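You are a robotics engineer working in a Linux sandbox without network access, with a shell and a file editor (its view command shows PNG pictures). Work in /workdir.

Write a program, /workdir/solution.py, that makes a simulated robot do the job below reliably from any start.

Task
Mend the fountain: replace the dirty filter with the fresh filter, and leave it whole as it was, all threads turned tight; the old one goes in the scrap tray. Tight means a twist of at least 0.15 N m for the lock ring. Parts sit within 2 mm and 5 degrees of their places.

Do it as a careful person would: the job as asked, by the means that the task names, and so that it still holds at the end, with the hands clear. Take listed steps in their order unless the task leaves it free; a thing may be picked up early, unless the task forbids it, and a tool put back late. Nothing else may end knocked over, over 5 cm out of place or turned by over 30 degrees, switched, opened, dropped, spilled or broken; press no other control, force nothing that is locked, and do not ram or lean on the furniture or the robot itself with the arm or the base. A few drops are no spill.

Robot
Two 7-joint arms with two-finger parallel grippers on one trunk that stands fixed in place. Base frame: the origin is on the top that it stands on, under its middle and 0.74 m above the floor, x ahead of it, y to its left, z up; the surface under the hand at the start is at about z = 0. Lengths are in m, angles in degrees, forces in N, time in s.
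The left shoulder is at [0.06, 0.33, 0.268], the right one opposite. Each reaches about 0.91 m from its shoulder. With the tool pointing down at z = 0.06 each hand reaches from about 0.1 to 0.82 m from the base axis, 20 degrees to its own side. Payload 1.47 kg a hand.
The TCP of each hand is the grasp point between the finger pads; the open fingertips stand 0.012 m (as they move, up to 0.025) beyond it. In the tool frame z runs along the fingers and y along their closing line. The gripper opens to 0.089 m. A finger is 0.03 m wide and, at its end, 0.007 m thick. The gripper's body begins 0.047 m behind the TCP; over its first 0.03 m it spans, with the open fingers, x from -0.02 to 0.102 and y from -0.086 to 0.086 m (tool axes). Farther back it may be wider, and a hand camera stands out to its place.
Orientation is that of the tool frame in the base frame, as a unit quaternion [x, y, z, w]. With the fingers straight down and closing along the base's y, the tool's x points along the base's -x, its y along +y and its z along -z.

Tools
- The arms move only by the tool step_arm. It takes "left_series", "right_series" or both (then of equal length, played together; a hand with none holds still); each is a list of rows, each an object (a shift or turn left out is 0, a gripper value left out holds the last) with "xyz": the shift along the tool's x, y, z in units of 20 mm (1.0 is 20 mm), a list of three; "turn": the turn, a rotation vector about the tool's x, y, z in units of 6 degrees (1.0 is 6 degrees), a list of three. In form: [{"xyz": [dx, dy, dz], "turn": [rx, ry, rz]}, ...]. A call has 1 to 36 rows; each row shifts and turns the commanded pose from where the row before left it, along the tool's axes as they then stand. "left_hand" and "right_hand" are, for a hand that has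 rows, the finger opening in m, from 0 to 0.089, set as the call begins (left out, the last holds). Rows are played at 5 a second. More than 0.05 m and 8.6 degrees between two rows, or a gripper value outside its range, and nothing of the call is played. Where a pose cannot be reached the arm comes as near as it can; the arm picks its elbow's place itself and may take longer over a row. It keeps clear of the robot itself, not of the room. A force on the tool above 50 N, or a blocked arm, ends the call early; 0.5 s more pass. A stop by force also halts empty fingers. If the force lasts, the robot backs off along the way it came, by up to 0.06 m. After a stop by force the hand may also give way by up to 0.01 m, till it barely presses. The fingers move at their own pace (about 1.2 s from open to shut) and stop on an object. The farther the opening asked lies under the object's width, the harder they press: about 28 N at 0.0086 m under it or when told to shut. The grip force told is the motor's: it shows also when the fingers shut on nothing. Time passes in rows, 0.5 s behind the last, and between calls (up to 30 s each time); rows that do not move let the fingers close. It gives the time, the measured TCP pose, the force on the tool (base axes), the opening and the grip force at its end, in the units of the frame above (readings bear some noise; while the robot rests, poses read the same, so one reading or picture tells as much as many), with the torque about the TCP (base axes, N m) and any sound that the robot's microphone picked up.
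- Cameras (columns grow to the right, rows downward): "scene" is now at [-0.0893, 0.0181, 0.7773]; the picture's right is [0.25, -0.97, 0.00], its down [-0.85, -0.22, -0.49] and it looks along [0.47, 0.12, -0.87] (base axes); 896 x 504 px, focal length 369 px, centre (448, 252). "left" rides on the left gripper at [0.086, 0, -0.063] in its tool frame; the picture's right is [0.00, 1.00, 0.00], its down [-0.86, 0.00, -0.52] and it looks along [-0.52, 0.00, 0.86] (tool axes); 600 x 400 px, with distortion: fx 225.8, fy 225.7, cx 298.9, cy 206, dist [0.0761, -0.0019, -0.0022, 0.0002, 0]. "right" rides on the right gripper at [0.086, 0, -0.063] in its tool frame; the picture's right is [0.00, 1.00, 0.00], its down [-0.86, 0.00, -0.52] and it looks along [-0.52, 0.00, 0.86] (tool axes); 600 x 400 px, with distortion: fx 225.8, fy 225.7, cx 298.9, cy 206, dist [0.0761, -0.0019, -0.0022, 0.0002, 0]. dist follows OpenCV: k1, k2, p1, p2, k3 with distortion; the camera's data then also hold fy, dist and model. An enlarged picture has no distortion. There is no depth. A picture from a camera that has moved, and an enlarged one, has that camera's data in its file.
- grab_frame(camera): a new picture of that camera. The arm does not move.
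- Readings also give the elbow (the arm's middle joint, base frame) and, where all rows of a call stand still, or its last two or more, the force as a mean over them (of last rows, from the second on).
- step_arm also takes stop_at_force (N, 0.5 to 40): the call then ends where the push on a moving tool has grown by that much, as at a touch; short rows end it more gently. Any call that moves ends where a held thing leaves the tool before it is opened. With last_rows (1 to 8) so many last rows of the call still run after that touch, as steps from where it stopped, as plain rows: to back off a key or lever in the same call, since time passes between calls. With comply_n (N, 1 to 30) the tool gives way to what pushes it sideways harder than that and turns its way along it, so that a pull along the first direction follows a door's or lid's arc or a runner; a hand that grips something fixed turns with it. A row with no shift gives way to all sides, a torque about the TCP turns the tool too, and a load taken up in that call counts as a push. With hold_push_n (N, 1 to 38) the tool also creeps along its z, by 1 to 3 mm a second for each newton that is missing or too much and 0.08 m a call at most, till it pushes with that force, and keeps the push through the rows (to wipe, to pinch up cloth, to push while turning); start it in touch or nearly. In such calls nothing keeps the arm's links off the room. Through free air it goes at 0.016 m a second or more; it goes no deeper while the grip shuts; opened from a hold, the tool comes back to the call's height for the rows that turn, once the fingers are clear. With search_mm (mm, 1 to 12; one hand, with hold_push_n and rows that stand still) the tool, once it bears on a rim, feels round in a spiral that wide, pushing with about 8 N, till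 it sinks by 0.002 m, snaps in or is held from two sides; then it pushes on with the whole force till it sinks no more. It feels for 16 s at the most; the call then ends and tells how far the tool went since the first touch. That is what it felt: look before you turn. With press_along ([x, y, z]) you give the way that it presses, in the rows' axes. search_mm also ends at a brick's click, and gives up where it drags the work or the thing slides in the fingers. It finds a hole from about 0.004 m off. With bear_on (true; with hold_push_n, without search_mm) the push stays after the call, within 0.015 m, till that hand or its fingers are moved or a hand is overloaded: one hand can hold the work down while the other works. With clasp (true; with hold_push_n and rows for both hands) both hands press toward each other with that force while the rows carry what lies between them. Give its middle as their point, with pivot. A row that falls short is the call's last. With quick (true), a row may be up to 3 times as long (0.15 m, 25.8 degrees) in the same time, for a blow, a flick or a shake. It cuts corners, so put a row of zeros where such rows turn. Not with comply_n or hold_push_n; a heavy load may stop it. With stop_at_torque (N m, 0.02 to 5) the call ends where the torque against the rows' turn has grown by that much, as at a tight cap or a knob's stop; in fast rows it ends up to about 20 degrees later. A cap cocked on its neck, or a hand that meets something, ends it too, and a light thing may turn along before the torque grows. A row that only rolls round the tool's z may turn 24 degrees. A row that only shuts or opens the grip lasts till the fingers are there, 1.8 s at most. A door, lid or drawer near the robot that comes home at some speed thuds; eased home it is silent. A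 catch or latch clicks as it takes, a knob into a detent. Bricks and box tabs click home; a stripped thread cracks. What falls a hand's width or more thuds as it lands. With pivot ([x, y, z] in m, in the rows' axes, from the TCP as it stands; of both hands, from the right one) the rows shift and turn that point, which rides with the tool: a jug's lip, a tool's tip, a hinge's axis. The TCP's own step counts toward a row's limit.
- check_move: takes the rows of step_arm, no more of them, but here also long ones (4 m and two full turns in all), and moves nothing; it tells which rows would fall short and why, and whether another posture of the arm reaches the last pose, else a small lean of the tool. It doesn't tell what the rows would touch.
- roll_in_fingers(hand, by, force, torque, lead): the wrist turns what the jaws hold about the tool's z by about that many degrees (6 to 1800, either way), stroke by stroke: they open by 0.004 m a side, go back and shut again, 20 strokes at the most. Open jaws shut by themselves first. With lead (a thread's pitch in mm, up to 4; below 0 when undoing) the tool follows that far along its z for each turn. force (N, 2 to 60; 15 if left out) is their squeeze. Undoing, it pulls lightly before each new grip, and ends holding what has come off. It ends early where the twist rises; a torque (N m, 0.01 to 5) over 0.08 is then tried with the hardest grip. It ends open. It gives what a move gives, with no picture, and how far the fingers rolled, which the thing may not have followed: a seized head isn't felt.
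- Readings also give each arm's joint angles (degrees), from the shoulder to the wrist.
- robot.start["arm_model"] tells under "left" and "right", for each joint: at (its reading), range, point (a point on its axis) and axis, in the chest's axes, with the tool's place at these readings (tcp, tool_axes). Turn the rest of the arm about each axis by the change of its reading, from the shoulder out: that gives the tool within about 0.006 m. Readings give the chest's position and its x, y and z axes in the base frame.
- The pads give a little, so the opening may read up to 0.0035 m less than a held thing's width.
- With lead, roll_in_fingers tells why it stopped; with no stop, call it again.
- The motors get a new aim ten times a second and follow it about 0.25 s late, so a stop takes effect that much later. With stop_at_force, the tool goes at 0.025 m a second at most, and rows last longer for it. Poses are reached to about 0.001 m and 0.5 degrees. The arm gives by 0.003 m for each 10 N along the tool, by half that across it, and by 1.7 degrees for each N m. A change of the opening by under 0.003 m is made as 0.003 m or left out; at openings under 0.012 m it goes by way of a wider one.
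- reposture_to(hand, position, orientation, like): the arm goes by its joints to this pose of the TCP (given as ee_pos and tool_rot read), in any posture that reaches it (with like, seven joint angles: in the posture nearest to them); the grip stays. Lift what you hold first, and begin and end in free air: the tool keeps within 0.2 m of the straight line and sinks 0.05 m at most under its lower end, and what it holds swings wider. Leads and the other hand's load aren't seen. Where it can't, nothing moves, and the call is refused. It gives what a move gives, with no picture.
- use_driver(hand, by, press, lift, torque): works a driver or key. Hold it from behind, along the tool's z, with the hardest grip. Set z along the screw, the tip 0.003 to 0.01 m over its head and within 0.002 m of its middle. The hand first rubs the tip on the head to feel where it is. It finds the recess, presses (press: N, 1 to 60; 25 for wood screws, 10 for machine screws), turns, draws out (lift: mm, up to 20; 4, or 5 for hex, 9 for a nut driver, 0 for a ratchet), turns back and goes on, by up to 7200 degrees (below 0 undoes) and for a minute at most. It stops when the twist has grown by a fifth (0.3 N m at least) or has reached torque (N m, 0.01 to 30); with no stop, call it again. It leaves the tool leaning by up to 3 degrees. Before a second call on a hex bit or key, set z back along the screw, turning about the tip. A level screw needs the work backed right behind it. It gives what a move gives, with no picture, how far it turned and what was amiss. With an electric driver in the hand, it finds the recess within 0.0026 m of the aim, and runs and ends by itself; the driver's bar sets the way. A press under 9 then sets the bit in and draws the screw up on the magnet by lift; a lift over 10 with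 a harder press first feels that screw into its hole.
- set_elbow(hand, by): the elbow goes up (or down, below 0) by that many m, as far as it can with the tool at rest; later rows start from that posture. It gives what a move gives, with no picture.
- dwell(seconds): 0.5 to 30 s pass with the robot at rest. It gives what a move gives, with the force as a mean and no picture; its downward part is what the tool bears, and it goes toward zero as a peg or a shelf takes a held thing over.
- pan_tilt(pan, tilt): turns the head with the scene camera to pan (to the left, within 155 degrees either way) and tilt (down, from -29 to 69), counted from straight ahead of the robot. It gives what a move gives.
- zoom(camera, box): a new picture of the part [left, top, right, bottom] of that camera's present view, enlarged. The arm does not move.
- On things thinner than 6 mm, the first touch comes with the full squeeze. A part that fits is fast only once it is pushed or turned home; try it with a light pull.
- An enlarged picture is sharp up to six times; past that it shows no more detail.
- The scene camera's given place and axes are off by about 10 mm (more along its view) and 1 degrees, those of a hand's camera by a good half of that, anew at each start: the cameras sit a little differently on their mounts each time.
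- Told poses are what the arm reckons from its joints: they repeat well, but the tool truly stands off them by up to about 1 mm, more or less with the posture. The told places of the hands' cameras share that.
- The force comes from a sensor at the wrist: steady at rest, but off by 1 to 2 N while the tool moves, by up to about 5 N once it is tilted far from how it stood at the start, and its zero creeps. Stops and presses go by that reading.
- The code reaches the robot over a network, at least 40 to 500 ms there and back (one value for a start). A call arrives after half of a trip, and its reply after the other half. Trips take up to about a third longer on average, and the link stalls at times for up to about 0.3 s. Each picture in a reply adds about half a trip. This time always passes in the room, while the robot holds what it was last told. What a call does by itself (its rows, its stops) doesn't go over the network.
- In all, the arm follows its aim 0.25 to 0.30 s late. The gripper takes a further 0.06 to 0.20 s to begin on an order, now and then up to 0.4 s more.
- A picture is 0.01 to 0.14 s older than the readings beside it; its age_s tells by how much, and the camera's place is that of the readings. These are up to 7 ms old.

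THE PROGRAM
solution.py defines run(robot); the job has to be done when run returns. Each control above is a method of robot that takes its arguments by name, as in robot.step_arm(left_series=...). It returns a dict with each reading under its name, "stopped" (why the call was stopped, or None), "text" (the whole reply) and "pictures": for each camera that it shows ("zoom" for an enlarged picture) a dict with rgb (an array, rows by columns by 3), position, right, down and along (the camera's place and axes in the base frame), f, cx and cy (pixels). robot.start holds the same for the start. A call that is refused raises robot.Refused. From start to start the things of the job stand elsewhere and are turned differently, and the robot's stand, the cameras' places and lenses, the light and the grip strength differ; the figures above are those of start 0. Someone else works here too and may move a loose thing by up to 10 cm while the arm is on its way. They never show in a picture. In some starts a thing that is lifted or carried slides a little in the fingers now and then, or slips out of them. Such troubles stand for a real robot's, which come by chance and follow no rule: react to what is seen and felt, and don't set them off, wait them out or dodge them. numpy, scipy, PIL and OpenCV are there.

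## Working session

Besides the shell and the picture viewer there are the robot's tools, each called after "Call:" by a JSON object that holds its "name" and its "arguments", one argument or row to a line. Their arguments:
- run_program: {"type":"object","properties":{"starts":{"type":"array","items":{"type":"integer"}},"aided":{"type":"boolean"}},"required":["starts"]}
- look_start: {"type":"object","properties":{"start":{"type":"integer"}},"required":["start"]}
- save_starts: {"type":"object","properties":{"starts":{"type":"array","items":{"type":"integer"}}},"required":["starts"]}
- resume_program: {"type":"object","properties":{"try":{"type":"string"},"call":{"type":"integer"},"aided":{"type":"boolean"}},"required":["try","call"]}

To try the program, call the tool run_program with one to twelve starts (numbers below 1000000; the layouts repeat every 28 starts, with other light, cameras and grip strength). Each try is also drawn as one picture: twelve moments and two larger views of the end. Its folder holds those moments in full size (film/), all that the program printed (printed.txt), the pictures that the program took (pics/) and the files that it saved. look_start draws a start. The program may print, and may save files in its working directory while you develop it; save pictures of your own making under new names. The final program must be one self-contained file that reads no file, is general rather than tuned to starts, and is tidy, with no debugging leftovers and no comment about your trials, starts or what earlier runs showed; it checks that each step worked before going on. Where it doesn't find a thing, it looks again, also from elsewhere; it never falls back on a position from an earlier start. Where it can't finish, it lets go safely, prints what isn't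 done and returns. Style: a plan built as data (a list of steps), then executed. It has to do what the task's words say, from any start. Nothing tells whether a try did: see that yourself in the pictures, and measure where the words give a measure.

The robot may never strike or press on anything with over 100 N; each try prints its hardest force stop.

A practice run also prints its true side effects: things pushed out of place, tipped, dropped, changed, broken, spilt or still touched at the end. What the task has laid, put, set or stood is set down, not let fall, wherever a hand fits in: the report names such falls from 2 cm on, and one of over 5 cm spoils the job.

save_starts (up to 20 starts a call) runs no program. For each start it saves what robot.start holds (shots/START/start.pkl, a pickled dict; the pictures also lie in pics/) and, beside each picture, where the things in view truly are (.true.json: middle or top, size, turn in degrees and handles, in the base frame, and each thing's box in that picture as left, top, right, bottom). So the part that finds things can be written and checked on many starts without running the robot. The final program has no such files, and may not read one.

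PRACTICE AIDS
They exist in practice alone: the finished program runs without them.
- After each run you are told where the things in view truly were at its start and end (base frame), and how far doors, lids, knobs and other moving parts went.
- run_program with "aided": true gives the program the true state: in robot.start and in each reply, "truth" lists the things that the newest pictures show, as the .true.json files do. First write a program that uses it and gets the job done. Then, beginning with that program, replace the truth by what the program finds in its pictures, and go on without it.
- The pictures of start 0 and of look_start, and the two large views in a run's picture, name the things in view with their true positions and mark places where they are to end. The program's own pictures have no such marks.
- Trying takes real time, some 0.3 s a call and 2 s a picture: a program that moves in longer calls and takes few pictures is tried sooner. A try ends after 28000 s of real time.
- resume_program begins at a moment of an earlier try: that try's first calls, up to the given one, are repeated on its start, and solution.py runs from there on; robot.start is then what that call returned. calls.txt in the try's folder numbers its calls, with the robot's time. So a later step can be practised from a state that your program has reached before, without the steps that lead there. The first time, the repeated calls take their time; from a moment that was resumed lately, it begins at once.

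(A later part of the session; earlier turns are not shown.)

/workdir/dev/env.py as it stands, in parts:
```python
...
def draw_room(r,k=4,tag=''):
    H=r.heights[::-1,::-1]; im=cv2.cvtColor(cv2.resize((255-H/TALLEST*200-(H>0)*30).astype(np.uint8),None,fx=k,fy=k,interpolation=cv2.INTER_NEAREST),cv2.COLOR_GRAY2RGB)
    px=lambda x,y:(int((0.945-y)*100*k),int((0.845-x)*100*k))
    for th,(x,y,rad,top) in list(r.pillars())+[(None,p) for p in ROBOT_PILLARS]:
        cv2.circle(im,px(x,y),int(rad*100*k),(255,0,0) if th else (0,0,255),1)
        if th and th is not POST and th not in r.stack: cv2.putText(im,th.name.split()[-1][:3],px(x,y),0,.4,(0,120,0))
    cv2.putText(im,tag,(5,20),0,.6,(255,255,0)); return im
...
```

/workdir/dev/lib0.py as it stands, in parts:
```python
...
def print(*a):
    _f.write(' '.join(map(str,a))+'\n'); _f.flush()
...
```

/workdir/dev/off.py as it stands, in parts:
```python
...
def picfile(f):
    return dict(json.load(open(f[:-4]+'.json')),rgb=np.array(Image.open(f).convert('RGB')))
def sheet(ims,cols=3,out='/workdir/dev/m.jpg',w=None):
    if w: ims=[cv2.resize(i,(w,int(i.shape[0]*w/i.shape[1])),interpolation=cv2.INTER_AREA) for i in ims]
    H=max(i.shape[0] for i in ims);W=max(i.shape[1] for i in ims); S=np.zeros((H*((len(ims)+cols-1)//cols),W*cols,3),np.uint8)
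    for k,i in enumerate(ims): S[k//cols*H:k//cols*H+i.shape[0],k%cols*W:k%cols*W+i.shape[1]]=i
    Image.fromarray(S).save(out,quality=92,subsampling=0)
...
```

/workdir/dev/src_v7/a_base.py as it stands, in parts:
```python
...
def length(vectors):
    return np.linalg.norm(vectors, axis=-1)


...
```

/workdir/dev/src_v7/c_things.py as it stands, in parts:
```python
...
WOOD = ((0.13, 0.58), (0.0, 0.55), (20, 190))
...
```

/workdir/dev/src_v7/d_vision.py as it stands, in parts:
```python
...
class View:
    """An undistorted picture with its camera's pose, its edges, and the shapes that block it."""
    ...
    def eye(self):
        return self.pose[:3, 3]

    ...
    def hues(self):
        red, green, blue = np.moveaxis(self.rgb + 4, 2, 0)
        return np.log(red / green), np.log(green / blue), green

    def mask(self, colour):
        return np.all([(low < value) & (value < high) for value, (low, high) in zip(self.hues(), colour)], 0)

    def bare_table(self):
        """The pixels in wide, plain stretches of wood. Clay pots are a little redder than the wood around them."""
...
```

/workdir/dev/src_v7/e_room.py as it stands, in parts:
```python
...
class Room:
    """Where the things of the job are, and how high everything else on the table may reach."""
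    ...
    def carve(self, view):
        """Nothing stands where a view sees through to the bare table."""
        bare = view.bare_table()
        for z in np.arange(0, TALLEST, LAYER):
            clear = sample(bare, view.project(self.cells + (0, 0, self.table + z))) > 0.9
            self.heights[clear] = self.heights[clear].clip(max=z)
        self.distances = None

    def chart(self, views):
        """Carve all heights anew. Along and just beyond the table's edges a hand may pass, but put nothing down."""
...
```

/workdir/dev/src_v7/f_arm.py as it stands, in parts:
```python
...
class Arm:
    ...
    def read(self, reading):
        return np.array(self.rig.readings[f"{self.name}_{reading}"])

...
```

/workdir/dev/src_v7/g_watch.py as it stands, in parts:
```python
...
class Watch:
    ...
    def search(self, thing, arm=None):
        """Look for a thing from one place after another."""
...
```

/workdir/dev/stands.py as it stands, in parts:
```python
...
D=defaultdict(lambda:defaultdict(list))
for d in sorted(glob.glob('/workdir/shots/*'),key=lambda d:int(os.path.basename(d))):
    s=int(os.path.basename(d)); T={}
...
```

Call:
{"name": "run_program", "arguments": {
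  "starts": [1008,1009,1010,1011,1012,1013,1014,1015,1016,1017,1018,1019]
}}

```text
start 1008: the program ran to its end; ended at 1139 s after 433 calls; force stops 1, the hardest at 50 N; side effects: none; picture: runs/055_start1008/film.png
truly, at the start (base frame, m): fountain basin middle [0.281, 0.115, 0.078], turned -101.0 degrees; drinking dish middle [0.281, 0.115, 0.08], turned -101.0 degrees; fresh filter middle [0.338, -0.236, 0.009], turned -87.0 degrees; flower stem middle [0.281, 0.115, 0.12], turned -101.0 degrees; petal ring middle [0.281, 0.115, 0.142], turned -101.0 degrees; lock ring middle [0.281, 0.115, 0.098], turned -101.0 degrees; nozzle cap middle [0.281, 0.115, 0.159], turned -101.0 degrees; scrap top [0.316, 0.332, 0.002], turned -97.0 degrees; scrap tray middle [0.316, 0.332, 0.009], turned -97.0 degrees; fountain leaflet middle [0.567, -0.002, 0.131], turned -92.0 degrees; clay flowerpot middle [0.641, 0.391, 0.061], turned -97.0 degrees; clay flowerpot middle [0.422, 0.571, 0.051], turned -97.0 degrees
truly, at the end (base frame, m): fountain basin middle [0.282, 0.115, 0.078], turned -101.0 degrees; drinking dish middle [0.283, 0.115, 0.08], turned -11.0 degrees; fresh filter middle [0.282, 0.116, 0.061], turned 19.0 degrees; flower stem middle [0.282, 0.115, 0.12], turned -101.0 degrees; petal ring middle [0.282, 0.115, 0.142], turned -102.0 degrees; lock ring middle [0.282, 0.115, 0.098], turned -108.0 degrees; nozzle cap middle [0.282, 0.115, 0.159], turned -72.0 degrees; dirty filter middle [0.32, 0.333, 0.013], turned -23.0 degrees; scrap top [0.316, 0.332, 0.002], turned -97.0 degrees; clay flowerpot middle [0.422, 0.571, 0.051], turned -97.0 degrees
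put back the lock ring: the fingers missed the lock ring
The fountain is whole again with the fresh filter, and the dirty one lies in the scrap tray.

start 1009: the program ran to its end; ended at 1016 s after 429 calls; force stops 1, the hardest at 50 N; side effects: none; picture: runs/055_start1009/film.png
truly, at the start (base frame, m): fountain basin middle [0.232, 0.12, 0.071], turned -136.0 degrees; drinking dish middle [0.232, 0.12, 0.072], turned -136.0 degrees; fresh filter middle [0.212, -0.153, 0.002], turned -88.0 degrees; flower stem middle [0.232, 0.12, 0.113], turned -136.0 degrees; petal ring middle [0.232, 0.12, 0.135], turned -136.0 degrees; lock ring middle [0.232, 0.12, 0.091], turned -136.0 degrees; nozzle cap middle [0.232, 0.12, 0.151], turned -136.0 degrees; scrap top [0.215, 0.41, -0.005], turned -87.0 degrees; clay flowerpot middle [0.524, 0.527, 0.054], turned -87.0 degrees; clay flowerpot middle [0.276, 0.664, 0.043], turned -87.0 degrees; fountain leaflet middle [0.541, 0.138, 0.123], turned -93.0 degrees; scrap tray middle [0.215, 0.41, 0.002], turned -87.0 degrees
truly, at the end (base frame, m): fountain basin middle [0.232, 0.121, 0.071], turned -135.0 degrees; drinking dish middle [0.232, 0.121, 0.072], turned -136.0 degrees; fresh filter middle [0.232, 0.122, 0.054], turned -75.0 degrees; flower stem middle [0.232, 0.121, 0.113], turned 45.0 degrees; petal ring middle [0.233, 0.121, 0.135], turned 164.0 degrees; lock ring middle [0.232, 0.121, 0.091], turned -25.0 degrees; nozzle cap middle [0.232, 0.121, 0.151], turned 120.0 degrees; dirty filter middle [0.217, 0.411, 0.006], turned -42.0 degrees; scrap top [0.215, 0.41, -0.005], turned -87.0 degrees; clay flowerpot middle [0.276, 0.664, 0.043], turned -87.0 degrees; clay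 flowerpot middle [0.524, 0.527, 0.054], turned -87.0 degrees
The fountain is whole again with the fresh filter, and the dirty one lies in the scrap tray.

start 1010: the program ran to its end; ended at 383 s after 213 calls; force stops 0; side effects: ff petals is still touched; picture: runs/055_start1010/film.png
truly, at the start (base frame, m): fountain basin middle [0.196, 0.036, 0.072], turned -64.0 degrees; drinking dish middle [0.196, 0.036, 0.073], turned -64.0 degrees; fresh filter middle [0.248, -0.318, 0.003], turned -88.0 degrees; flower stem middle [0.196, 0.036, 0.114], turned -64.0 degrees; petal ring middle [0.196, 0.036, 0.136], turned -64.0 degrees; lock ring middle [0.196, 0.036, 0.092], turned -64.0 degrees; nozzle cap middle [0.196, 0.036, 0.152], turned -64.0 degrees; scrap top [0.349, 0.252, -0.004], turned -98.0 degrees; fountain leaflet middle [0.517, -0.103, 0.125], turned -92.0 degrees; scrap tray middle [0.349, 0.252, 0.003], turned -98.0 degrees
truly, at the end (base frame, m): fountain basin middle [0.196, 0.036, 0.072], turned -64.0 degrees; drinking dish middle [0.196, 0.036, 0.073], turned -64.0 degrees; fresh filter middle [0.248, -0.318, 0.003], turned -88.0 degrees; flower stem middle [0.196, 0.036, 0.114], turned -65.0 degrees; petal ring middle [-0.15, 0.191, 0.088], turned 119.0 degrees; nozzle cap middle [0.361, -0.38, 0.0], turned 150.0 degrees; scrap top [0.349, 0.252, -0.004], turned -98.0 degrees; clay flowerpot middle [0.458, 0.489, 0.045], turned -98.0 degrees
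take off the petal ring: the petal ring does not come to rest where it should
take off the petal ring: the petal ring does not come to rest where it should
take off the petal ring: the petal ring does not come to rest where it should
take off the petal ring: the petal ring does not come to rest where it should
take off the petal ring: the petal ring does not come to rest where it should
take off the petal ring: the petal ring does not come to rest where it should
Not done: take off the petal ring; take off the flower stem; unscrew the lock ring; take off the drinking dish; put the dirty filter in the scrap tray; put in the fresh filter; put back the drinking dish; put back the lock ring; tighten the lock ring; put back the flower stem; put back the petal ring; put back the nozzle cap; press the nozzle cap home; take the hands clear

start 1011: the program ran to its end; ended at 954 s after 406 calls; force stops 0; side effects: none; picture: runs/055_start1011/film.png
truly, at the start (base frame, m): fountain basin middle [0.196, 0.16, 0.076], turned -125.0 degrees; drinking dish middle [0.196, 0.16, 0.078], turned -125.0 degrees; fresh filter middle [0.197, -0.083, 0.007], turned -101.0 degrees; flower stem middle [0.196, 0.16, 0.118], turned -125.0 degrees; petal ring middle [0.196, 0.16, 0.14], turned -125.0 degrees; lock ring middle [0.196, 0.16, 0.096], turned -125.0 degrees; nozzle cap middle [0.196, 0.16, 0.157], turned -125.0 degrees; dirty filter middle [0.196, 0.16, 0.059], turned -125.0 degrees; scrap top [0.303, 0.368, 0.0], turned -103.0 degrees; steel cat dish middle [0.458, -0.346, 0.018], turned -103.0 degrees; steel cat dish middle [0.173, -0.423, 0.018], turned -103.0 degrees; clay flowerpot middle [0.433, 0.595, 0.049], turned -103.0 degrees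; scrap tray middle [0.303, 0.368, 0.007], turned -103.0 degrees
truly, at the end (base frame, m): fountain basin middle [0.196, 0.161, 0.076], turned -125.0 degrees; drinking dish middle [0.195, 0.161, 0.078], turned 115.0 degrees; fresh filter middle [0.196, 0.161, 0.059], turned -125.0 degrees; flower stem middle [0.196, 0.16, 0.118], turned 55.0 degrees; petal ring middle [0.196, 0.16, 0.14], turned 176.0 degrees; lock ring middle [0.196, 0.161, 0.096], turned -19.0 degrees; nozzle cap middle [0.196, 0.161, 0.157], turned -94.0 degrees; dirty filter middle [0.304, 0.368, 0.011], turned -73.0 degrees; scrap top [0.303, 0.368, 0.0], turned -103.0 degrees; clay flowerpot middle [0.433, 0.595, 0.049], turned -103.0 degrees
The fountain is whole again with the fresh filter, and the dirty one lies in the scrap tray.

start 1012: the program ran to its end; ended at 1086 s after 450 calls; force stops 0; side effects: none; picture: runs/055_start1012/film.png
truly, at the start (base frame, m): fountain basin middle [0.27, -0.171, 0.081], turned -124.0 degrees; drinking dish middle [0.27, -0.171, 0.083], turned -124.0 degrees; fresh filter middle [0.245, -0.281, 0.01], turned -101.0 degrees; flower stem middle [0.271, -0.167, 0.123], turned -126.0 degrees; petal ring middle [0.271, -0.166, 0.145], turned -127.0 degrees; lock ring middle [0.27, -0.17, 0.101], turned -124.0 degrees; nozzle cap middle [0.271, -0.165, 0.162], turned -124.0 degrees; dirty filter middle [0.27, -0.173, 0.065], turned -124.0 degrees; scrap top [0.222, 0.118, 0.001], turned 68.0 degrees; fountain leaflet middle [0.496, 0.148, 0.129], turned -86.0 degrees; steel cat dish middle [0.392, -0.462, 0.018], turned -78.0 degrees; scrap tray middle [0.222, 0.118, 0.008], turned 68.0 degrees; steel cat dish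 middle [0.618, -0.273, 0.018], turned -78.0 degrees
truly, at the end (base frame, m): fountain basin middle [0.269, -0.176, 0.077], turned -124.0 degrees; drinking dish middle [0.269, -0.176, 0.078], turned -154.0 degrees; fresh filter middle [0.269, -0.176, 0.06], turned -64.0 degrees; flower stem middle [0.268, -0.176, 0.119], turned -123.0 degrees; petal ring middle [0.269, -0.177, 0.141], turned -125.0 degrees; lock ring middle [0.269, -0.176, 0.097], turned -85.0 degrees; nozzle cap middle [0.269, -0.176, 0.157], turned -50.0 degrees; dirty filter middle [0.223, 0.119, 0.012], turned -127.0 degrees; scrap top [0.222, 0.118, 0.001], turned 68.0 degrees; clay flowerpot middle [0.199, 0.57, 0.049], turned -78.0 degrees; clay flowerpot middle [0.464, 0.472, 0.06], turned -78.0 degrees
put back the drinking dish: the drinking dish is not turned as it was
The fountain is whole again with the fresh filter, and the dirty one lies in the scrap tray.

start 1013: the program ran to its end; ended at 1020 s after 428 calls; force stops 0; side effects: none; picture: runs/055_start1013/film.png
truly, at the start (base frame, m): fountain basin middle [0.246, 0.194, 0.07], turned -135.0 degrees; drinking dish middle [0.246, 0.194, 0.072], turned -135.0 degrees; fresh filter middle [0.205, -0.146, 0.001], turned -98.0 degrees; flower stem middle [0.246, 0.194, 0.112], turned -135.0 degrees; petal ring middle [0.246, 0.194, 0.134], turned -135.0 degrees; lock ring middle [0.246, 0.194, 0.09], turned -135.0 degrees; nozzle cap middle [0.246, 0.194, 0.151], turned -135.0 degrees; dirty filter middle [0.246, 0.194, 0.053], turned -135.0 degrees; scrap top [0.359, 0.412, -0.006], turned -102.0 degrees; clay flowerpot middle [0.484, 0.641, 0.043], turned -102.0 degrees; scrap tray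 middle [0.359, 0.412, 0.001], turned -102.0 degrees; fountain leaflet middle [0.534, 0.151, 0.123], turned -97.0 degrees
truly, at the end (base frame, m): fountain basin middle [0.246, 0.194, 0.07], turned -135.0 degrees; drinking dish middle [0.247, 0.195, 0.072], turned -136.0 degrees; fresh filter middle [0.245, 0.194, 0.053], turned -135.0 degrees; flower stem middle [0.246, 0.194, 0.112], turned -135.0 degrees; petal ring middle [0.246, 0.194, 0.134], turned -135.0 degrees; lock ring middle [0.246, 0.194, 0.09], turned -143.0 degrees; nozzle cap middle [0.246, 0.194, 0.151], turned -135.0 degrees; dirty filter middle [0.362, 0.412, 0.005], turned -58.0 degrees; scrap top [0.359, 0.412, -0.006], turned -102.0 degrees; clay flowerpot middle [0.484, 0.641, 0.043], turned -102.0 degrees
put back the lock ring: the fingers missed the lock ring
The fountain is whole again with the fresh filter, and the dirty one lies in the scrap tray.

start 1014: the program ran to its end; ended at 951 s after 417 calls; force stops 0; side effects: none; picture: runs/055_start1014/film.png
truly, at the start (base frame, m): fountain basin middle [0.195, 0.147, 0.079], turned -128.0 degrees; drinking dish middle [0.195, 0.147, 0.081], turned -128.0 degrees; fresh filter middle [0.242, -0.185, 0.01], turned -83.0 degrees; flower stem middle [0.195, 0.146, 0.121], turned -128.0 degrees; petal ring middle [0.195, 0.146, 0.143], turned -128.0 degrees; lock ring middle [0.195, 0.147, 0.099], turned -128.0 degrees; nozzle cap middle [0.195, 0.147, 0.16], turned -128.0 degrees; scrap top [0.31, 0.368, 0.003], turned -92.0 degrees; scrap tray middle [0.31, 0.368, 0.01], turned -92.0 degrees; clay flowerpot middle [0.394, 0.615, 0.052], turned -92.0 degrees; fountain leaflet middle [0.602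, 0.1, 0.132], turned -82.0 degrees
truly, at the end (base frame, m): fountain basin middle [0.195, 0.147, 0.079], turned -128.0 degrees; drinking dish middle [0.195, 0.147, 0.081], turned 173.0 degrees; fresh filter middle [0.195, 0.146, 0.062], turned -68.0 degrees; flower stem middle [0.194, 0.147, 0.121], turned -128.0 degrees; petal ring middle [0.194, 0.146, 0.143], turned -128.0 degrees; lock ring middle [0.195, 0.147, 0.099], turned 15.0 degrees; nozzle cap middle [0.195, 0.147, 0.16], turned 122.0 degrees; dirty filter middle [0.311, 0.368, 0.014], turned -62.0 degrees; scrap top [0.31, 0.368, 0.003], turned -92.0 degrees; clay flowerpot middle [0.394, 0.615, 0.052], turned -92.0 degrees
The fountain is whole again with the fresh filter, and the dirty one lies in the scrap tray.

start 1015: the program ran to its end; ended at 1182 s after 457 calls; force stops 0; side effects: none; picture: runs/055_start1015/film.png
truly, at the start (base frame, m): fountain basin middle [0.23, 0.156, 0.076], turned -68.0 degrees; drinking dish middle [0.23, 0.156, 0.077], turned -68.0 degrees; fresh filter middle [0.196, -0.05, 0.007], turned -101.0 degrees; flower stem middle [0.23, 0.156, 0.118], turned -68.0 degrees; petal ring middle [0.23, 0.156, 0.14], turned -68.0 degrees; nozzle cap middle [0.23, 0.156, 0.156], turned -68.0 degrees; scrap top [0.262, 0.547, 0.0], turned -89.0 degrees; fountain leaflet middle [0.524, 0.201, 0.128], turned -90.0 degrees; scrap tray middle [0.262, 0.547, 0.007], turned -89.0 degrees; steel cat dish middle [0.593, -0.105, 0.017], turned -89.0 degrees; clay flowerpot middle [0.574, 0.654, 0.059], turned -89.0 degrees; clay flowerpot middle [0.33, 0.799, 0.048], turned -89.0 degrees; steel cat dish middle [0.336, -0.252, 0.017], turned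 -89.0 degrees
truly, at the end (base frame, m): fountain basin middle [0.231, 0.156, 0.076], turned -68.0 degrees; drinking dish middle [0.232, 0.155, 0.077], turned -68.0 degrees; fresh filter middle [0.231, 0.155, 0.059], turned -68.0 degrees; flower stem middle [0.231, 0.156, 0.118], turned -66.0 degrees; petal ring middle [0.231, 0.155, 0.14], turned -67.0 degrees; lock ring middle [0.231, 0.156, 0.096], turned -121.0 degrees; nozzle cap middle [0.231, 0.156, 0.156], turned -61.0 degrees; dirty filter middle [0.262, 0.548, 0.011], turned 32.0 degrees; scrap top [0.262, 0.547, 0.0], turned -89.0 degrees; clay flowerpot middle [0.33, 0.799, 0.048], turned -89.0 degrees; clay flowerpot middle [0.574, 0.654, 0.059], turned -89.0 degrees; scrap tray middle [0.262, 0.547, 0.007], turned -89.0 degrees
tighten the lock ring: the lock ring is not tight on its seat
The fountain is whole again with the fresh filter, and the dirty one lies in the scrap tray.

start 1016: the program ran to its end; ended at 1032 s after 423 calls; force stops 0; side effects: none; picture: runs/055_start1016/film.png
truly, at the start (base frame, m): fountain basin middle [0.227, 0.076, 0.08], turned -94.0 degrees; drinking dish middle [0.227, 0.076, 0.081], turned -94.0 degrees; fresh filter middle [0.185, -0.132, 0.011], turned -91.0 degrees; flower stem middle [0.227, 0.076, 0.122], turned -94.0 degrees; petal ring middle [0.227, 0.076, 0.144], turned -94.0 degrees; lock ring middle [0.227, 0.076, 0.1], turned -94.0 degrees; nozzle cap middle [0.227, 0.076, 0.16], turned -94.0 degrees; scrap top [0.345, 0.32, 0.004], turned -98.0 degrees; fountain leaflet middle [0.551, 0.055, 0.132], turned -101.0 degrees; clay flowerpot middle [0.456, 0.556, 0.052], turned -98.0 degrees
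truly, at the end (base frame, m): fountain basin middle [0.225, 0.077, 0.08], turned -95.0 degrees; drinking dish middle [0.225, 0.078, 0.081], turned -94.0 degrees; fresh filter middle [0.225, 0.077, 0.063], turned 147.0 degrees; flower stem middle [0.225, 0.077, 0.122], turned -93.0 degrees; petal ring middle [0.225, 0.078, 0.144], turned -95.0 degrees; lock ring middle [0.225, 0.077, 0.1], turned -67.0 degrees; nozzle cap middle [0.225, 0.077, 0.16], turned -95.0 degrees; dirty filter middle [0.347, 0.32, 0.015], turned -24.0 degrees; scrap top [0.345, 0.32, 0.004], turned -98.0 degrees; clay flowerpot middle [0.456, 0.556, 0.052], turned -98.0 degrees
The fountain is whole again with the fresh filter, and the dirty one lies in the scrap tray.

start 1017: the program ran to its end; ended at 1207 s after 449 calls; force stops 0; side effects: none; picture: runs/055_start1017/film.png
truly, at the start (base frame, m): fountain basin middle [0.174, 0.139, 0.07], turned -66.0 degrees; drinking dish middle [0.174, 0.139, 0.072], turned -66.0 degrees; fresh filter middle [0.314, -0.047, 0.001], turned -74.0 degrees; flower stem middle [0.174, 0.139, 0.112], turned -66.0 degrees; petal ring middle [0.174, 0.139, 0.134], turned -66.0 degrees; lock ring middle [0.174, 0.139, 0.09], turned -66.0 degrees; nozzle cap middle [0.174, 0.139, 0.151], turned -66.0 degrees; scrap top [0.205, 0.39, -0.006], turned -87.0 degrees; clay flowerpot middle [0.514, 0.508, 0.054], turned -87.0 degrees; fountain leaflet middle [0.493, 0.155, 0.123], turned -85.0 degrees; clay flowerpot middle [0.266, 0.644, 0.043], turned -87.0 degrees; scrap tray middle [0.205, 0.39, 0.001], turned -87.0 degrees
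truly, at the end (base frame, m): fountain basin middle [0.174, 0.139, 0.07], turned -66.0 degrees; drinking dish middle [0.174, 0.139, 0.072], turned -65.0 degrees; fresh filter middle [0.174, 0.139, 0.053], turned -66.0 degrees; flower stem middle [0.175, 0.139, 0.112], turned -66.0 degrees; petal ring middle [0.175, 0.139, 0.134], turned -66.0 degrees; lock ring middle [0.174, 0.139, 0.09], turned -90.0 degrees; nozzle cap middle [0.174, 0.139, 0.151], turned -171.0 degrees; dirty filter middle [0.212, 0.391, 0.005], turned 3.0 degrees; scrap top [0.205, 0.39, -0.006], turned -87.0 degrees; clay flowerpot middle [0.266, 0.644, 0.043], turned -87.0 degrees; clay flowerpot middle [0.514, 0.508, 0.054], turned -87.0 degrees
put in the fresh filter: the fresh filter slipped out of the fingers
The fountain is whole again with the fresh filter, and the dirty one lies in the scrap tray.

start 1018: the program ran to its end; ended at 1075 s after 469 calls; force stops 0; side effects: none; picture: runs/055_start1018/film.png
truly, at the start (base frame, m): fountain basin middle [0.1, -0.522, 0.087], turned -138.0 degrees; drinking dish middle [0.101, -0.522, 0.089], turned -138.0 degrees; fresh filter middle [0.049, -0.555, 0.004], turned -92.0 degrees; flower stem middle [0.109, -0.517, 0.128], turned -138.0 degrees; petal ring middle [0.113, -0.515, 0.149], turned -137.0 degrees; lock ring middle [0.104, -0.52, 0.107], turned -138.0 degrees; nozzle cap middle [0.115, -0.513, 0.165], turned -138.0 degrees; scrap top [0.248, -0.021, -0.003], turned -102.0 degrees; clay flowerpot middle [0.577, 0.01, 0.056], turned -102.0 degrees; steel cat dish middle [0.131, -0.815, 0.014], turned -102.0 degrees; clay flowerpot middle [0.374, 0.207, 0.046], turned -102.0 degrees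; fountain leaflet middle [0.468, -0.292, 0.126], turned -94.0 degrees; scrap tray middle [0.248, -0.021, 0.004], turned -102.0 degrees
truly, at the end (base frame, m): fountain basin middle [0.196, -0.459, 0.073], turned -136.0 degrees; drinking dish middle [0.195, -0.459, 0.075], turned -136.0 degrees; flower stem middle [0.195, -0.459, 0.115], turned -135.0 degrees; petal ring middle [0.196, -0.458, 0.137], turned -138.0 degrees; lock ring middle [0.196, -0.459, 0.093], turned -113.0 degrees; nozzle cap middle [0.196, -0.459, 0.153], turned -162.0 degrees; dirty filter middle [0.247, -0.021, 0.008], turned -57.0 degrees; scrap top [0.248, -0.021, -0.003], turned -102.0 degrees; steel cat dish middle [0.415, -0.733, 0.014], turned -102.0 degrees
put back the flower stem: the fingers missed the flower stem
The fountain is whole again with the fresh filter, and the dirty one lies in the scrap tray.

start 1019: the program ran to its end; ended at 1042 s after 436 calls; force stops 1, the hardest at 50 N; side effects: none; picture: runs/055_start1019/film.png
truly, at the start (base frame, m): fountain basin middle [0.255, 0.147, 0.073], turned -79.0 degrees; drinking dish middle [0.255, 0.147, 0.075], turned -79.0 degrees; fresh filter middle [0.215, -0.19, 0.005], turned -83.0 degrees; flower stem middle [0.255, 0.147, 0.115], turned -79.0 degrees; petal ring middle [0.255, 0.147, 0.137], turned -79.0 degrees; lock ring middle [0.255, 0.147, 0.094], turned -79.0 degrees; nozzle cap middle [0.255, 0.147, 0.154], turned -79.0 degrees; scrap top [0.217, 0.37, -0.002], turned -90.0 degrees; fountain leaflet middle [0.517, 0.051, 0.126], turned -94.0 degrees; clay flowerpot middle [0.294, 0.62, 0.046], turned -90.0 degrees; clay flowerpot middle [0.533, 0.468, 0.057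], turned -90.0 degrees
truly, at the end (base frame, m): fountain basin middle [0.255, 0.147, 0.073], turned -79.0 degrees; drinking dish middle [0.255, 0.147, 0.075], turned -79.0 degrees; fresh filter middle [0.255, 0.148, 0.057], turned 161.0 degrees; flower stem middle [0.255, 0.147, 0.115], turned -82.0 degrees; petal ring middle [0.255, 0.147, 0.137], turned -77.0 degrees; lock ring middle [0.255, 0.147, 0.093], turned -33.0 degrees; nozzle cap middle [0.255, 0.147, 0.154], turned -66.0 degrees; dirty filter middle [0.218, 0.372, 0.009], turned 14.0 degrees; scrap top [0.217, 0.37, -0.002], turned -90.0 degrees; clay flowerpot middle [0.294, 0.62, 0.046], turned -90.0 degrees
The fountain is whole again with the fresh filter, and the dirty one lies in the scrap tray.
```

View /workdir/runs/055_start1010/film.png

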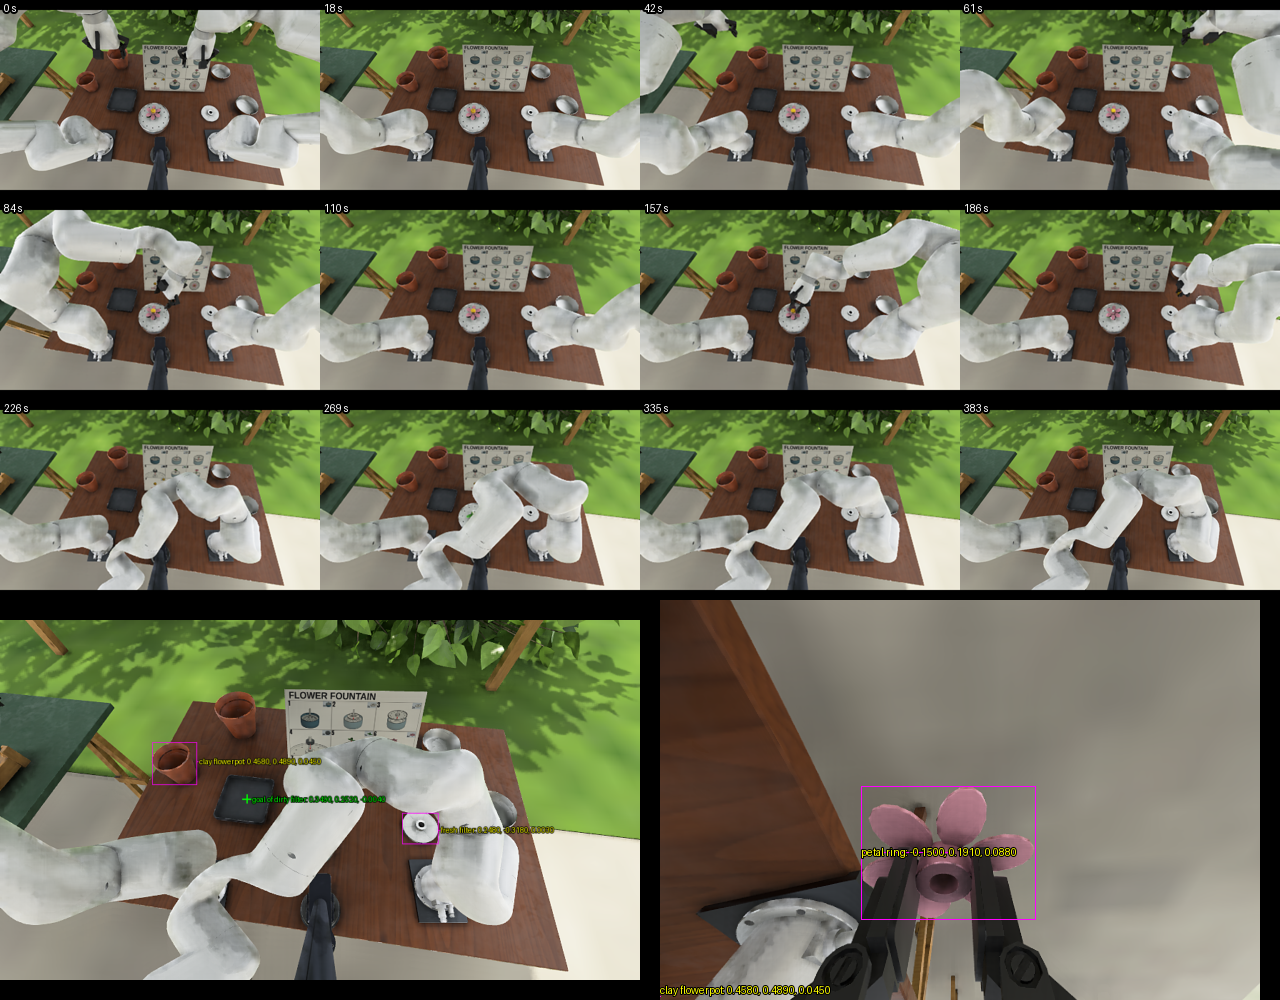

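```bash
cd /workdir && cp solution.py dev/final_v7.py; ls runs/055_start1010/pics | head -60 | tr '\n' ' '; cat dev/maps.py; cat dev/mont.py
```

```text
000_left.json 000_left.png 000_right.json 000_right.png 000_scene.json 000_scene.png 009_scene.json 009_scene.png 010_zoom.json 010_zoom.png 016_left.json 016_left.png 021_left.json 021_left.png 026_left.json 026_left.png 030_left.json 030_left.png 040_right.json 040_right.png 045_right.json 045_right.png 050_right.json 050_right.png 056_right.json 056_right.png 065_zoom.json 065_zoom.png 068_zoom.json 068_zoom.png 074_zoom.json 074_zoom.png 079_zoom.json 079_zoom.png 089_zoom.json 089_zoom.png 092_zoom.json 092_zoom.png 097_zoom.json 097_zoom.png 100_zoom.json 100_zoom.png 105_zoom.json 105_zoom.png 119_zoom.json 119_zoom.png 129_zoom.json 129_zoom.png 134_zoom.json 134_zoom.png 139_zoom.json 139_zoom.png 153_zoom.json 153_zoom.png 163_zoom.json 163_zoom.png 170_zoom.json 170_zoom.png 178_zoom.json 178_zoom.png exec(open('/workdir/dev/env.py').read())
sheet([draw_room(room_of(d,9),tag=d) for d in sys.argv[1:]],2 if len(sys.argv)<6 else 3,w=None if len(sys.argv)<6 else 640)
import sys
from PIL import Image, ImageDraw
import os
def mont(files,out,cols=2,w=None):
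    ims=[Image.open(f).convert('RGB') for f in files]
    if w: ims=[i.resize((w,int(i.height*w/i.width)),Image.LANCZOS) for i in ims]
    cw=max(i.width for i in ims); ch=max(i.height for i in ims)
    rows=(len(ims)+cols-1)//cols
    W=Image.new('RGB',(cw*cols,ch*rows))
    for k,i in enumerate(ims):
        ImageDraw.Draw(i).text((3,3),os.path.basename(files[k]),fill=(255,0,0),font_size=14)
        W.paste(i,((k%cols)*cw,(k//cols)*ch))
    W.save(out,quality=88)
if __name__=='__main__':
    mont(sys.argv[3:],'/workdir/dev/m.jpg',int(sys.argv[1]),int(sys.argv[2]) or None)
```

```bash
cd /workdir && cat > dev/map2.py <<'E'
exec(open('/workdir/dev/env.py').read())
def views_of(run,n=18):
    fs=sorted([f for f in glob.glob(run+'/pics/*.png') if not os.path.basename(f).startswith('000')],key=lambda f:int(os.path.basename(f).split('_')[0]))[:n]
    return [(os.path.basename(f),View(picfile(f),type('C',(),dict(error=np.eye(4)))(),[])) for f in fs]
if __name__=='__main__':
    run=sys.argv[1]; V=views_of(run); r=Room(); r.table=-0.008
    ims=[]
    for n,v in V:
        if 'zoom' in n: continue
        im=v.rgb.astype(np.uint8).copy(); w=v.mask(WOOD); b=v.bare_table(); im[w&~b]=im[w&~b]//2+(0,0,110); im[b]=im[b]//2+(0,110,0); ims.append(im)
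        red=v.mask(((0.13,1.2),(0,0.8),(20,190))); H=v.hues()
        print(n,[np.percentile(h[red],[10,50,90]).round(2) for h in H])
    for n,v in V: r.carve(v)
    ims.append(draw_room(r)); r.chart([v for _,v in V]); ims.append(draw_room(r))
    sheet(ims,4,w=420)
E
python3 dev/map2.py runs/055_start1010
```

```text
009_scene.png [array([0.24, 0.36, 0.41]), array([0.14, 0.25, 0.34]), array([47.75, 63.32, 99.07])]
016_left.png [array([0.26, 0.45, 0.56]), array([0.26, 0.36, 0.51]), array([ 48.87,  64.19, 100.56])]
021_left.png [array([0.32, 0.43, 0.53]), array([0.22, 0.32, 0.42]), array([47.47, 62.93, 77.15])]
026_left.png [array([0.27, 0.41, 0.5 ]), array([0.17, 0.29, 0.39]), array([46.06, 63.46, 84.92])]
030_left.png [array([0.28, 0.4 , 0.49]), array([0.14, 0.27, 0.34]), array([44.31, 62.18, 90.36])]
040_right.png [array([0.2 , 0.21, 0.63]), array([0.17, 0.2 , 0.48]), array([ 55.43, 145.06, 179.51])]
045_right.png [array([0.17, 0.23, 0.64]), array([0.16, 0.21, 0.48]), array([ 43.72,  65.06, 152.82])]
050_right.png [array([0.17, 0.5 , 0.61]), array([0.15, 0.3 , 0.44]), array([ 39.79,  64.71, 152.9 ])]
056_right.png [array([0.16, 0.21, 0.6 ]), array([0.12, 0.19, 0.42]), array([ 38.6 ,  73.37, 149.72])]
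```

View /workdir/dev/m.jpg

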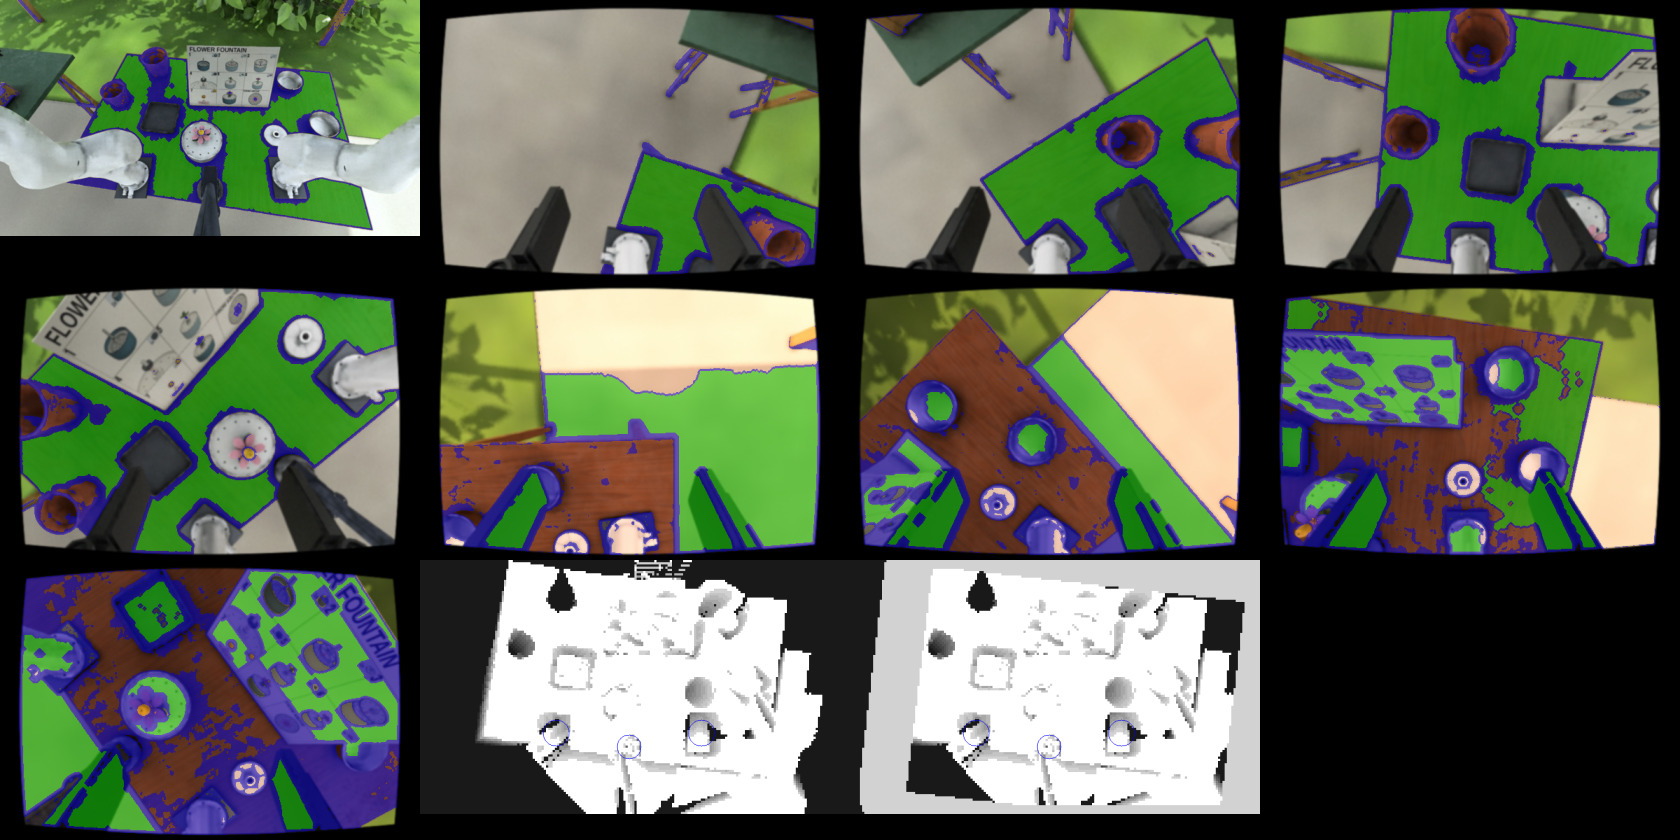

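```bash
cd /workdir && ls shots | wc -l; du -sh shots runs; df -h . | tail -1; cat > dev/cast.py <<'E'
exec(open('/workdir/dev/env.py').read())
import re
def starts():
    D={}
    for d in sorted(glob.glob('/workdir/runs/*_start*'))+glob.glob('/workdir/shots/*'):
        if os.path.exists(d+'/pics/000_left.png'): D[int(re.search(r'(\d+)$',d)[1])]=d
    return D
def hues(rgb):
    r,g,b=np.moveaxis(rgb.astype(float)+4,-1,0); return np.stack([np.log(r/g),np.log(g/b),g],-1)
if __name__=='__main__':
    D=starts(); print(len(D))
    ims=np.array([np.array(Image.open(d+f'/pics/000_{c}.png').convert('RGB')) for d in D.values() for c in('left','right')])
    H=hues(ims[:, ::2, ::2]); sd=H[...,0].std(0)
    sheet([ims.mean(0).astype(np.uint8),cv2.resize(np.repeat((sd*800).clip(0,255).astype(np.uint8)[...,None],3,2),None,fx=2,fy=2),np.array([np.array(Image.open(d+f'/pics/000_scene.png').convert('RGB')) for d in D.values()]).mean(0).astype(np.uint8)],3,w=500)
E
python3 dev/cast.py
```

```text
48
192M	shots
4.5G	runs
/dev/vda        252G  6.0G   76G   8% /
125
```

View /workdir/dev/m.jpg

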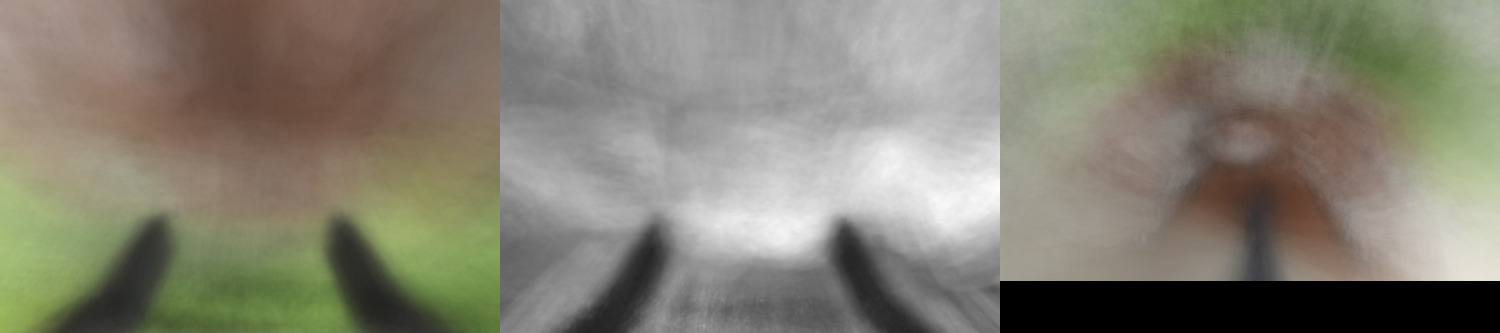

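Call:
{"name": "save_starts", "arguments": {
  "starts": [200,201,202,203,204,205,206,207,208,209,210,211,212,213,214,215,216,217,218,219]
}}

```text
shots/200: start.pkl, pics/000_scene.true.json, pics/000_right.true.json, pics/000_left.true.json
shots/201: start.pkl, pics/000_scene.true.json, pics/000_right.true.json, pics/000_left.true.json
shots/202: start.pkl, pics/000_scene.true.json, pics/000_right.true.json, pics/000_left.true.json
shots/203: start.pkl, pics/000_scene.true.json, pics/000_right.true.json, pics/000_left.true.json
shots/204: start.pkl, pics/000_scene.true.json, pics/000_right.true.json, pics/000_left.true.json
shots/205: start.pkl, pics/000_scene.true.json, pics/000_right.true.json, pics/000_left.true.json
shots/206: start.pkl, pics/000_scene.true.json, pics/000_right.true.json, pics/000_left.true.json
shots/207: start.pkl, pics/000_scene.true.json, pics/000_right.true.json, pics/000_left.true.json
shots/208: start.pkl, pics/000_scene.true.json, pics/000_right.true.json, pics/000_left.true.json
shots/209: start.pkl, pics/000_scene.true.json, pics/000_right.true.json, pics/000_left.true.json
shots/210: start.pkl, pics/000_scene.true.json, pics/000_right.true.json, pics/000_left.true.json
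shots/211: start.pkl, pics/000_scene.true.json, pics/000_right.true.json, pics/000_left.true.json
shots/212: start.pkl, pics/000_scene.true.json, pics/000_right.true.json, pics/000_left.true.json
shots/213: start.pkl, pics/000_scene.true.json, pics/000_right.true.json, pics/000_left.true.json
shots/214: start.pkl, pics/000_scene.true.json, pics/000_right.true.json, pics/000_left.true.json
shots/215: start.pkl, pics/000_scene.true.json, pics/000_right.true.json, pics/000_left.true.json
shots/216: start.pkl, pics/000_scene.true.json, pics/000_right.true.json, pics/000_left.true.json
shots/217: start.pkl, pics/000_scene.true.json, pics/000_right.true.json, pics/000_left.true.json
shots/218: start.pkl, pics/000_scene.true.json, pics/000_right.true.json, pics/000_left.true.json
shots/219: start.pkl, pics/000_scene.true.json, pics/000_right.true.json, pics/000_left.true.json
```

```bash
cd /workdir && cat > dev/cast2.py <<'E'
exec(open('/workdir/dev/cast.py').read().split("if __name__")[0])
import matplotlib; matplotlib.use('Agg'); import matplotlib.pyplot as plt
E
python3 dev/cast2.py 2>&1 | tail -1; cat > dev/cast2.py <<'E'
exec(open('/workdir/dev/cast.py').read().split("if __name__")[0])
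D=starts(); R={}
def mode(H,start=(0,0),radii=(0.25,0.15,0.1,0.06,0.06)):
    h=H[(H[...,2]>70)&(H[...,2]<215)][:,:2]; m=np.array(start,float)
    for r in radii:
        k=length(h-m)<r
        if k.sum()<10: return np.array([9,9]),0
        m=np.median(h[k],0)
    return m,k.sum()/H[...,0].size
for s,d in D.items():
    for c in('scene','left','right'):
        rgb=cv2.GaussianBlur(np.array(Image.open(d+f'/pics/000_{c}.png').convert('RGB')).astype(np.float32),(0,0),1.5); H=hues(rgb)
        ref=np.median(H[440:500,455:470].reshape(-1,3),0) if c=='scene' else np.median(np.vstack([H[310:350,150:170].reshape(-1,3),H[310:350,425:445].reshape(-1,3)]),0)
        R[s,c]=(ref,*mode(H[::2,::2]))
pickle.dump(R,open('/tmp/cast.pkl','wb'))
for cams in (['scene'],['left','right']):
    A=np.array([[*v[0],*v[1],v[2]] for k,v in R.items() if k[1] in cams]); K=[k for k in R if k[1] in cams]
    print(cams,len(A)); print(np.percentile(A,[0,1,5,25,50,75,95,99,100],axis=0).round(3)); d=A[:,3:5]-A[:,:2]
    print('mode-ref',np.percentile(d,[0,5,25,50,75,95,100],axis=0).T.round(3))
    for i in np.argsort(-np.abs(A[:,0]-np.median(A[:,0])))[:8]: print('  ',K[i],A[i])
E
python3 dev/cast2.py
```

```text
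ModuleNotFoundError: No module named 'matplotlib'
['scene'] 145
[[ -0.16  -0.2   38.1   -0.05  -0.04   0.07]
 [ -0.15  -0.18  40.26  -0.05  -0.02   0.16]
 [ -0.12  -0.18  41.88  -0.04  -0.     0.21]
 [ -0.09  -0.14  51.42  -0.     0.03   0.28]
 [ -0.07  -0.11  59.18   0.02   0.05   0.33]
 [ -0.02  -0.06  70.39   0.03   0.08   0.4 ]
 [  0.09   0.15 144.89   0.07   0.11   0.53]
 [  0.44   0.29 163.8    0.08   0.14   0.55]
 [  0.51   0.42 181.55   0.09   0.15   0.56]]
mode-ref [[-0.44 -0.04  0.06  0.09  0.1   0.12  0.13]
 [-0.31 -0.07  0.12  0.17  0.19  0.2   0.21]]
   (200, 'scene') [ 0.51  0.42 68.68  0.07  0.11  0.07]
   (94, 'scene') [ 0.46  0.28 62.7   0.05  0.06  0.37]
   (150, 'scene') [ 0.42  0.27 70.39  0.    0.02  0.31]
   (66, 'scene') [ 0.42  0.3  71.5   0.02  0.08  0.27]
   (1018, 'scene') [ 0.39  0.25 71.81  0.04  0.08  0.22]
   (10, 'scene') [ 0.36  0.2  51.15  0.01  0.06  0.27]
   (55, 'scene') [ 0.18  0.18 56.4   0.03  0.11  0.28]
   (76, 'scene') [  0.09   0.09 147.7    0.08   0.08   0.26]
['left', 'right'] 290
[[-0.21 -0.05 31.19 -0.13 -0.05  0.06]
 [-0.11 -0.03 31.99 -0.06 -0.04  0.07]
 [-0.08 -0.01 36.21 -0.03  0.    0.09]
 [-0.04  0.04 45.05 -0.    0.03  0.14]
 [-0.01  0.06 50.38  0.01  0.05  0.17]
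 [ 0.01  0.1  56.06  0.03  0.08  0.21]
 [ 0.04  0.15 65.96  0.06  0.11  0.27]
 [ 0.08  0.18 74.15  0.08  0.14  0.34]
 [ 0.2   0.21 83.55  0.19  0.17  0.68]]
mode-ref [[-0.01  0.    0.02  0.03  0.04  0.06  0.11]
 [-0.17 -0.07 -0.03 -0.01  0.01  0.03  0.04]]
   (1010, 'right') [ 0.2   0.17 51.84  0.19  0.17  0.26]
   (60, 'right') [-0.21 -0.01 39.18 -0.13 -0.02  0.1 ]
   (74, 'left') [-0.14 -0.   59.51 -0.09 -0.01  0.16]
   (33, 'right') [ 0.11  0.14 53.25  0.1   0.13  0.19]
   (73, 'left') [-0.12  0.06 65.86 -0.05  0.05  0.23]
   (66, 'right') [ 0.09  0.19 55.62  0.11  0.14  0.13]
   (3, 'right') [-0.11  0.11 36.17 -0.03  0.04  0.14]
   (1014, 'left') [ 0.08  0.07 60.23  0.08  0.06  0.2 ]
```

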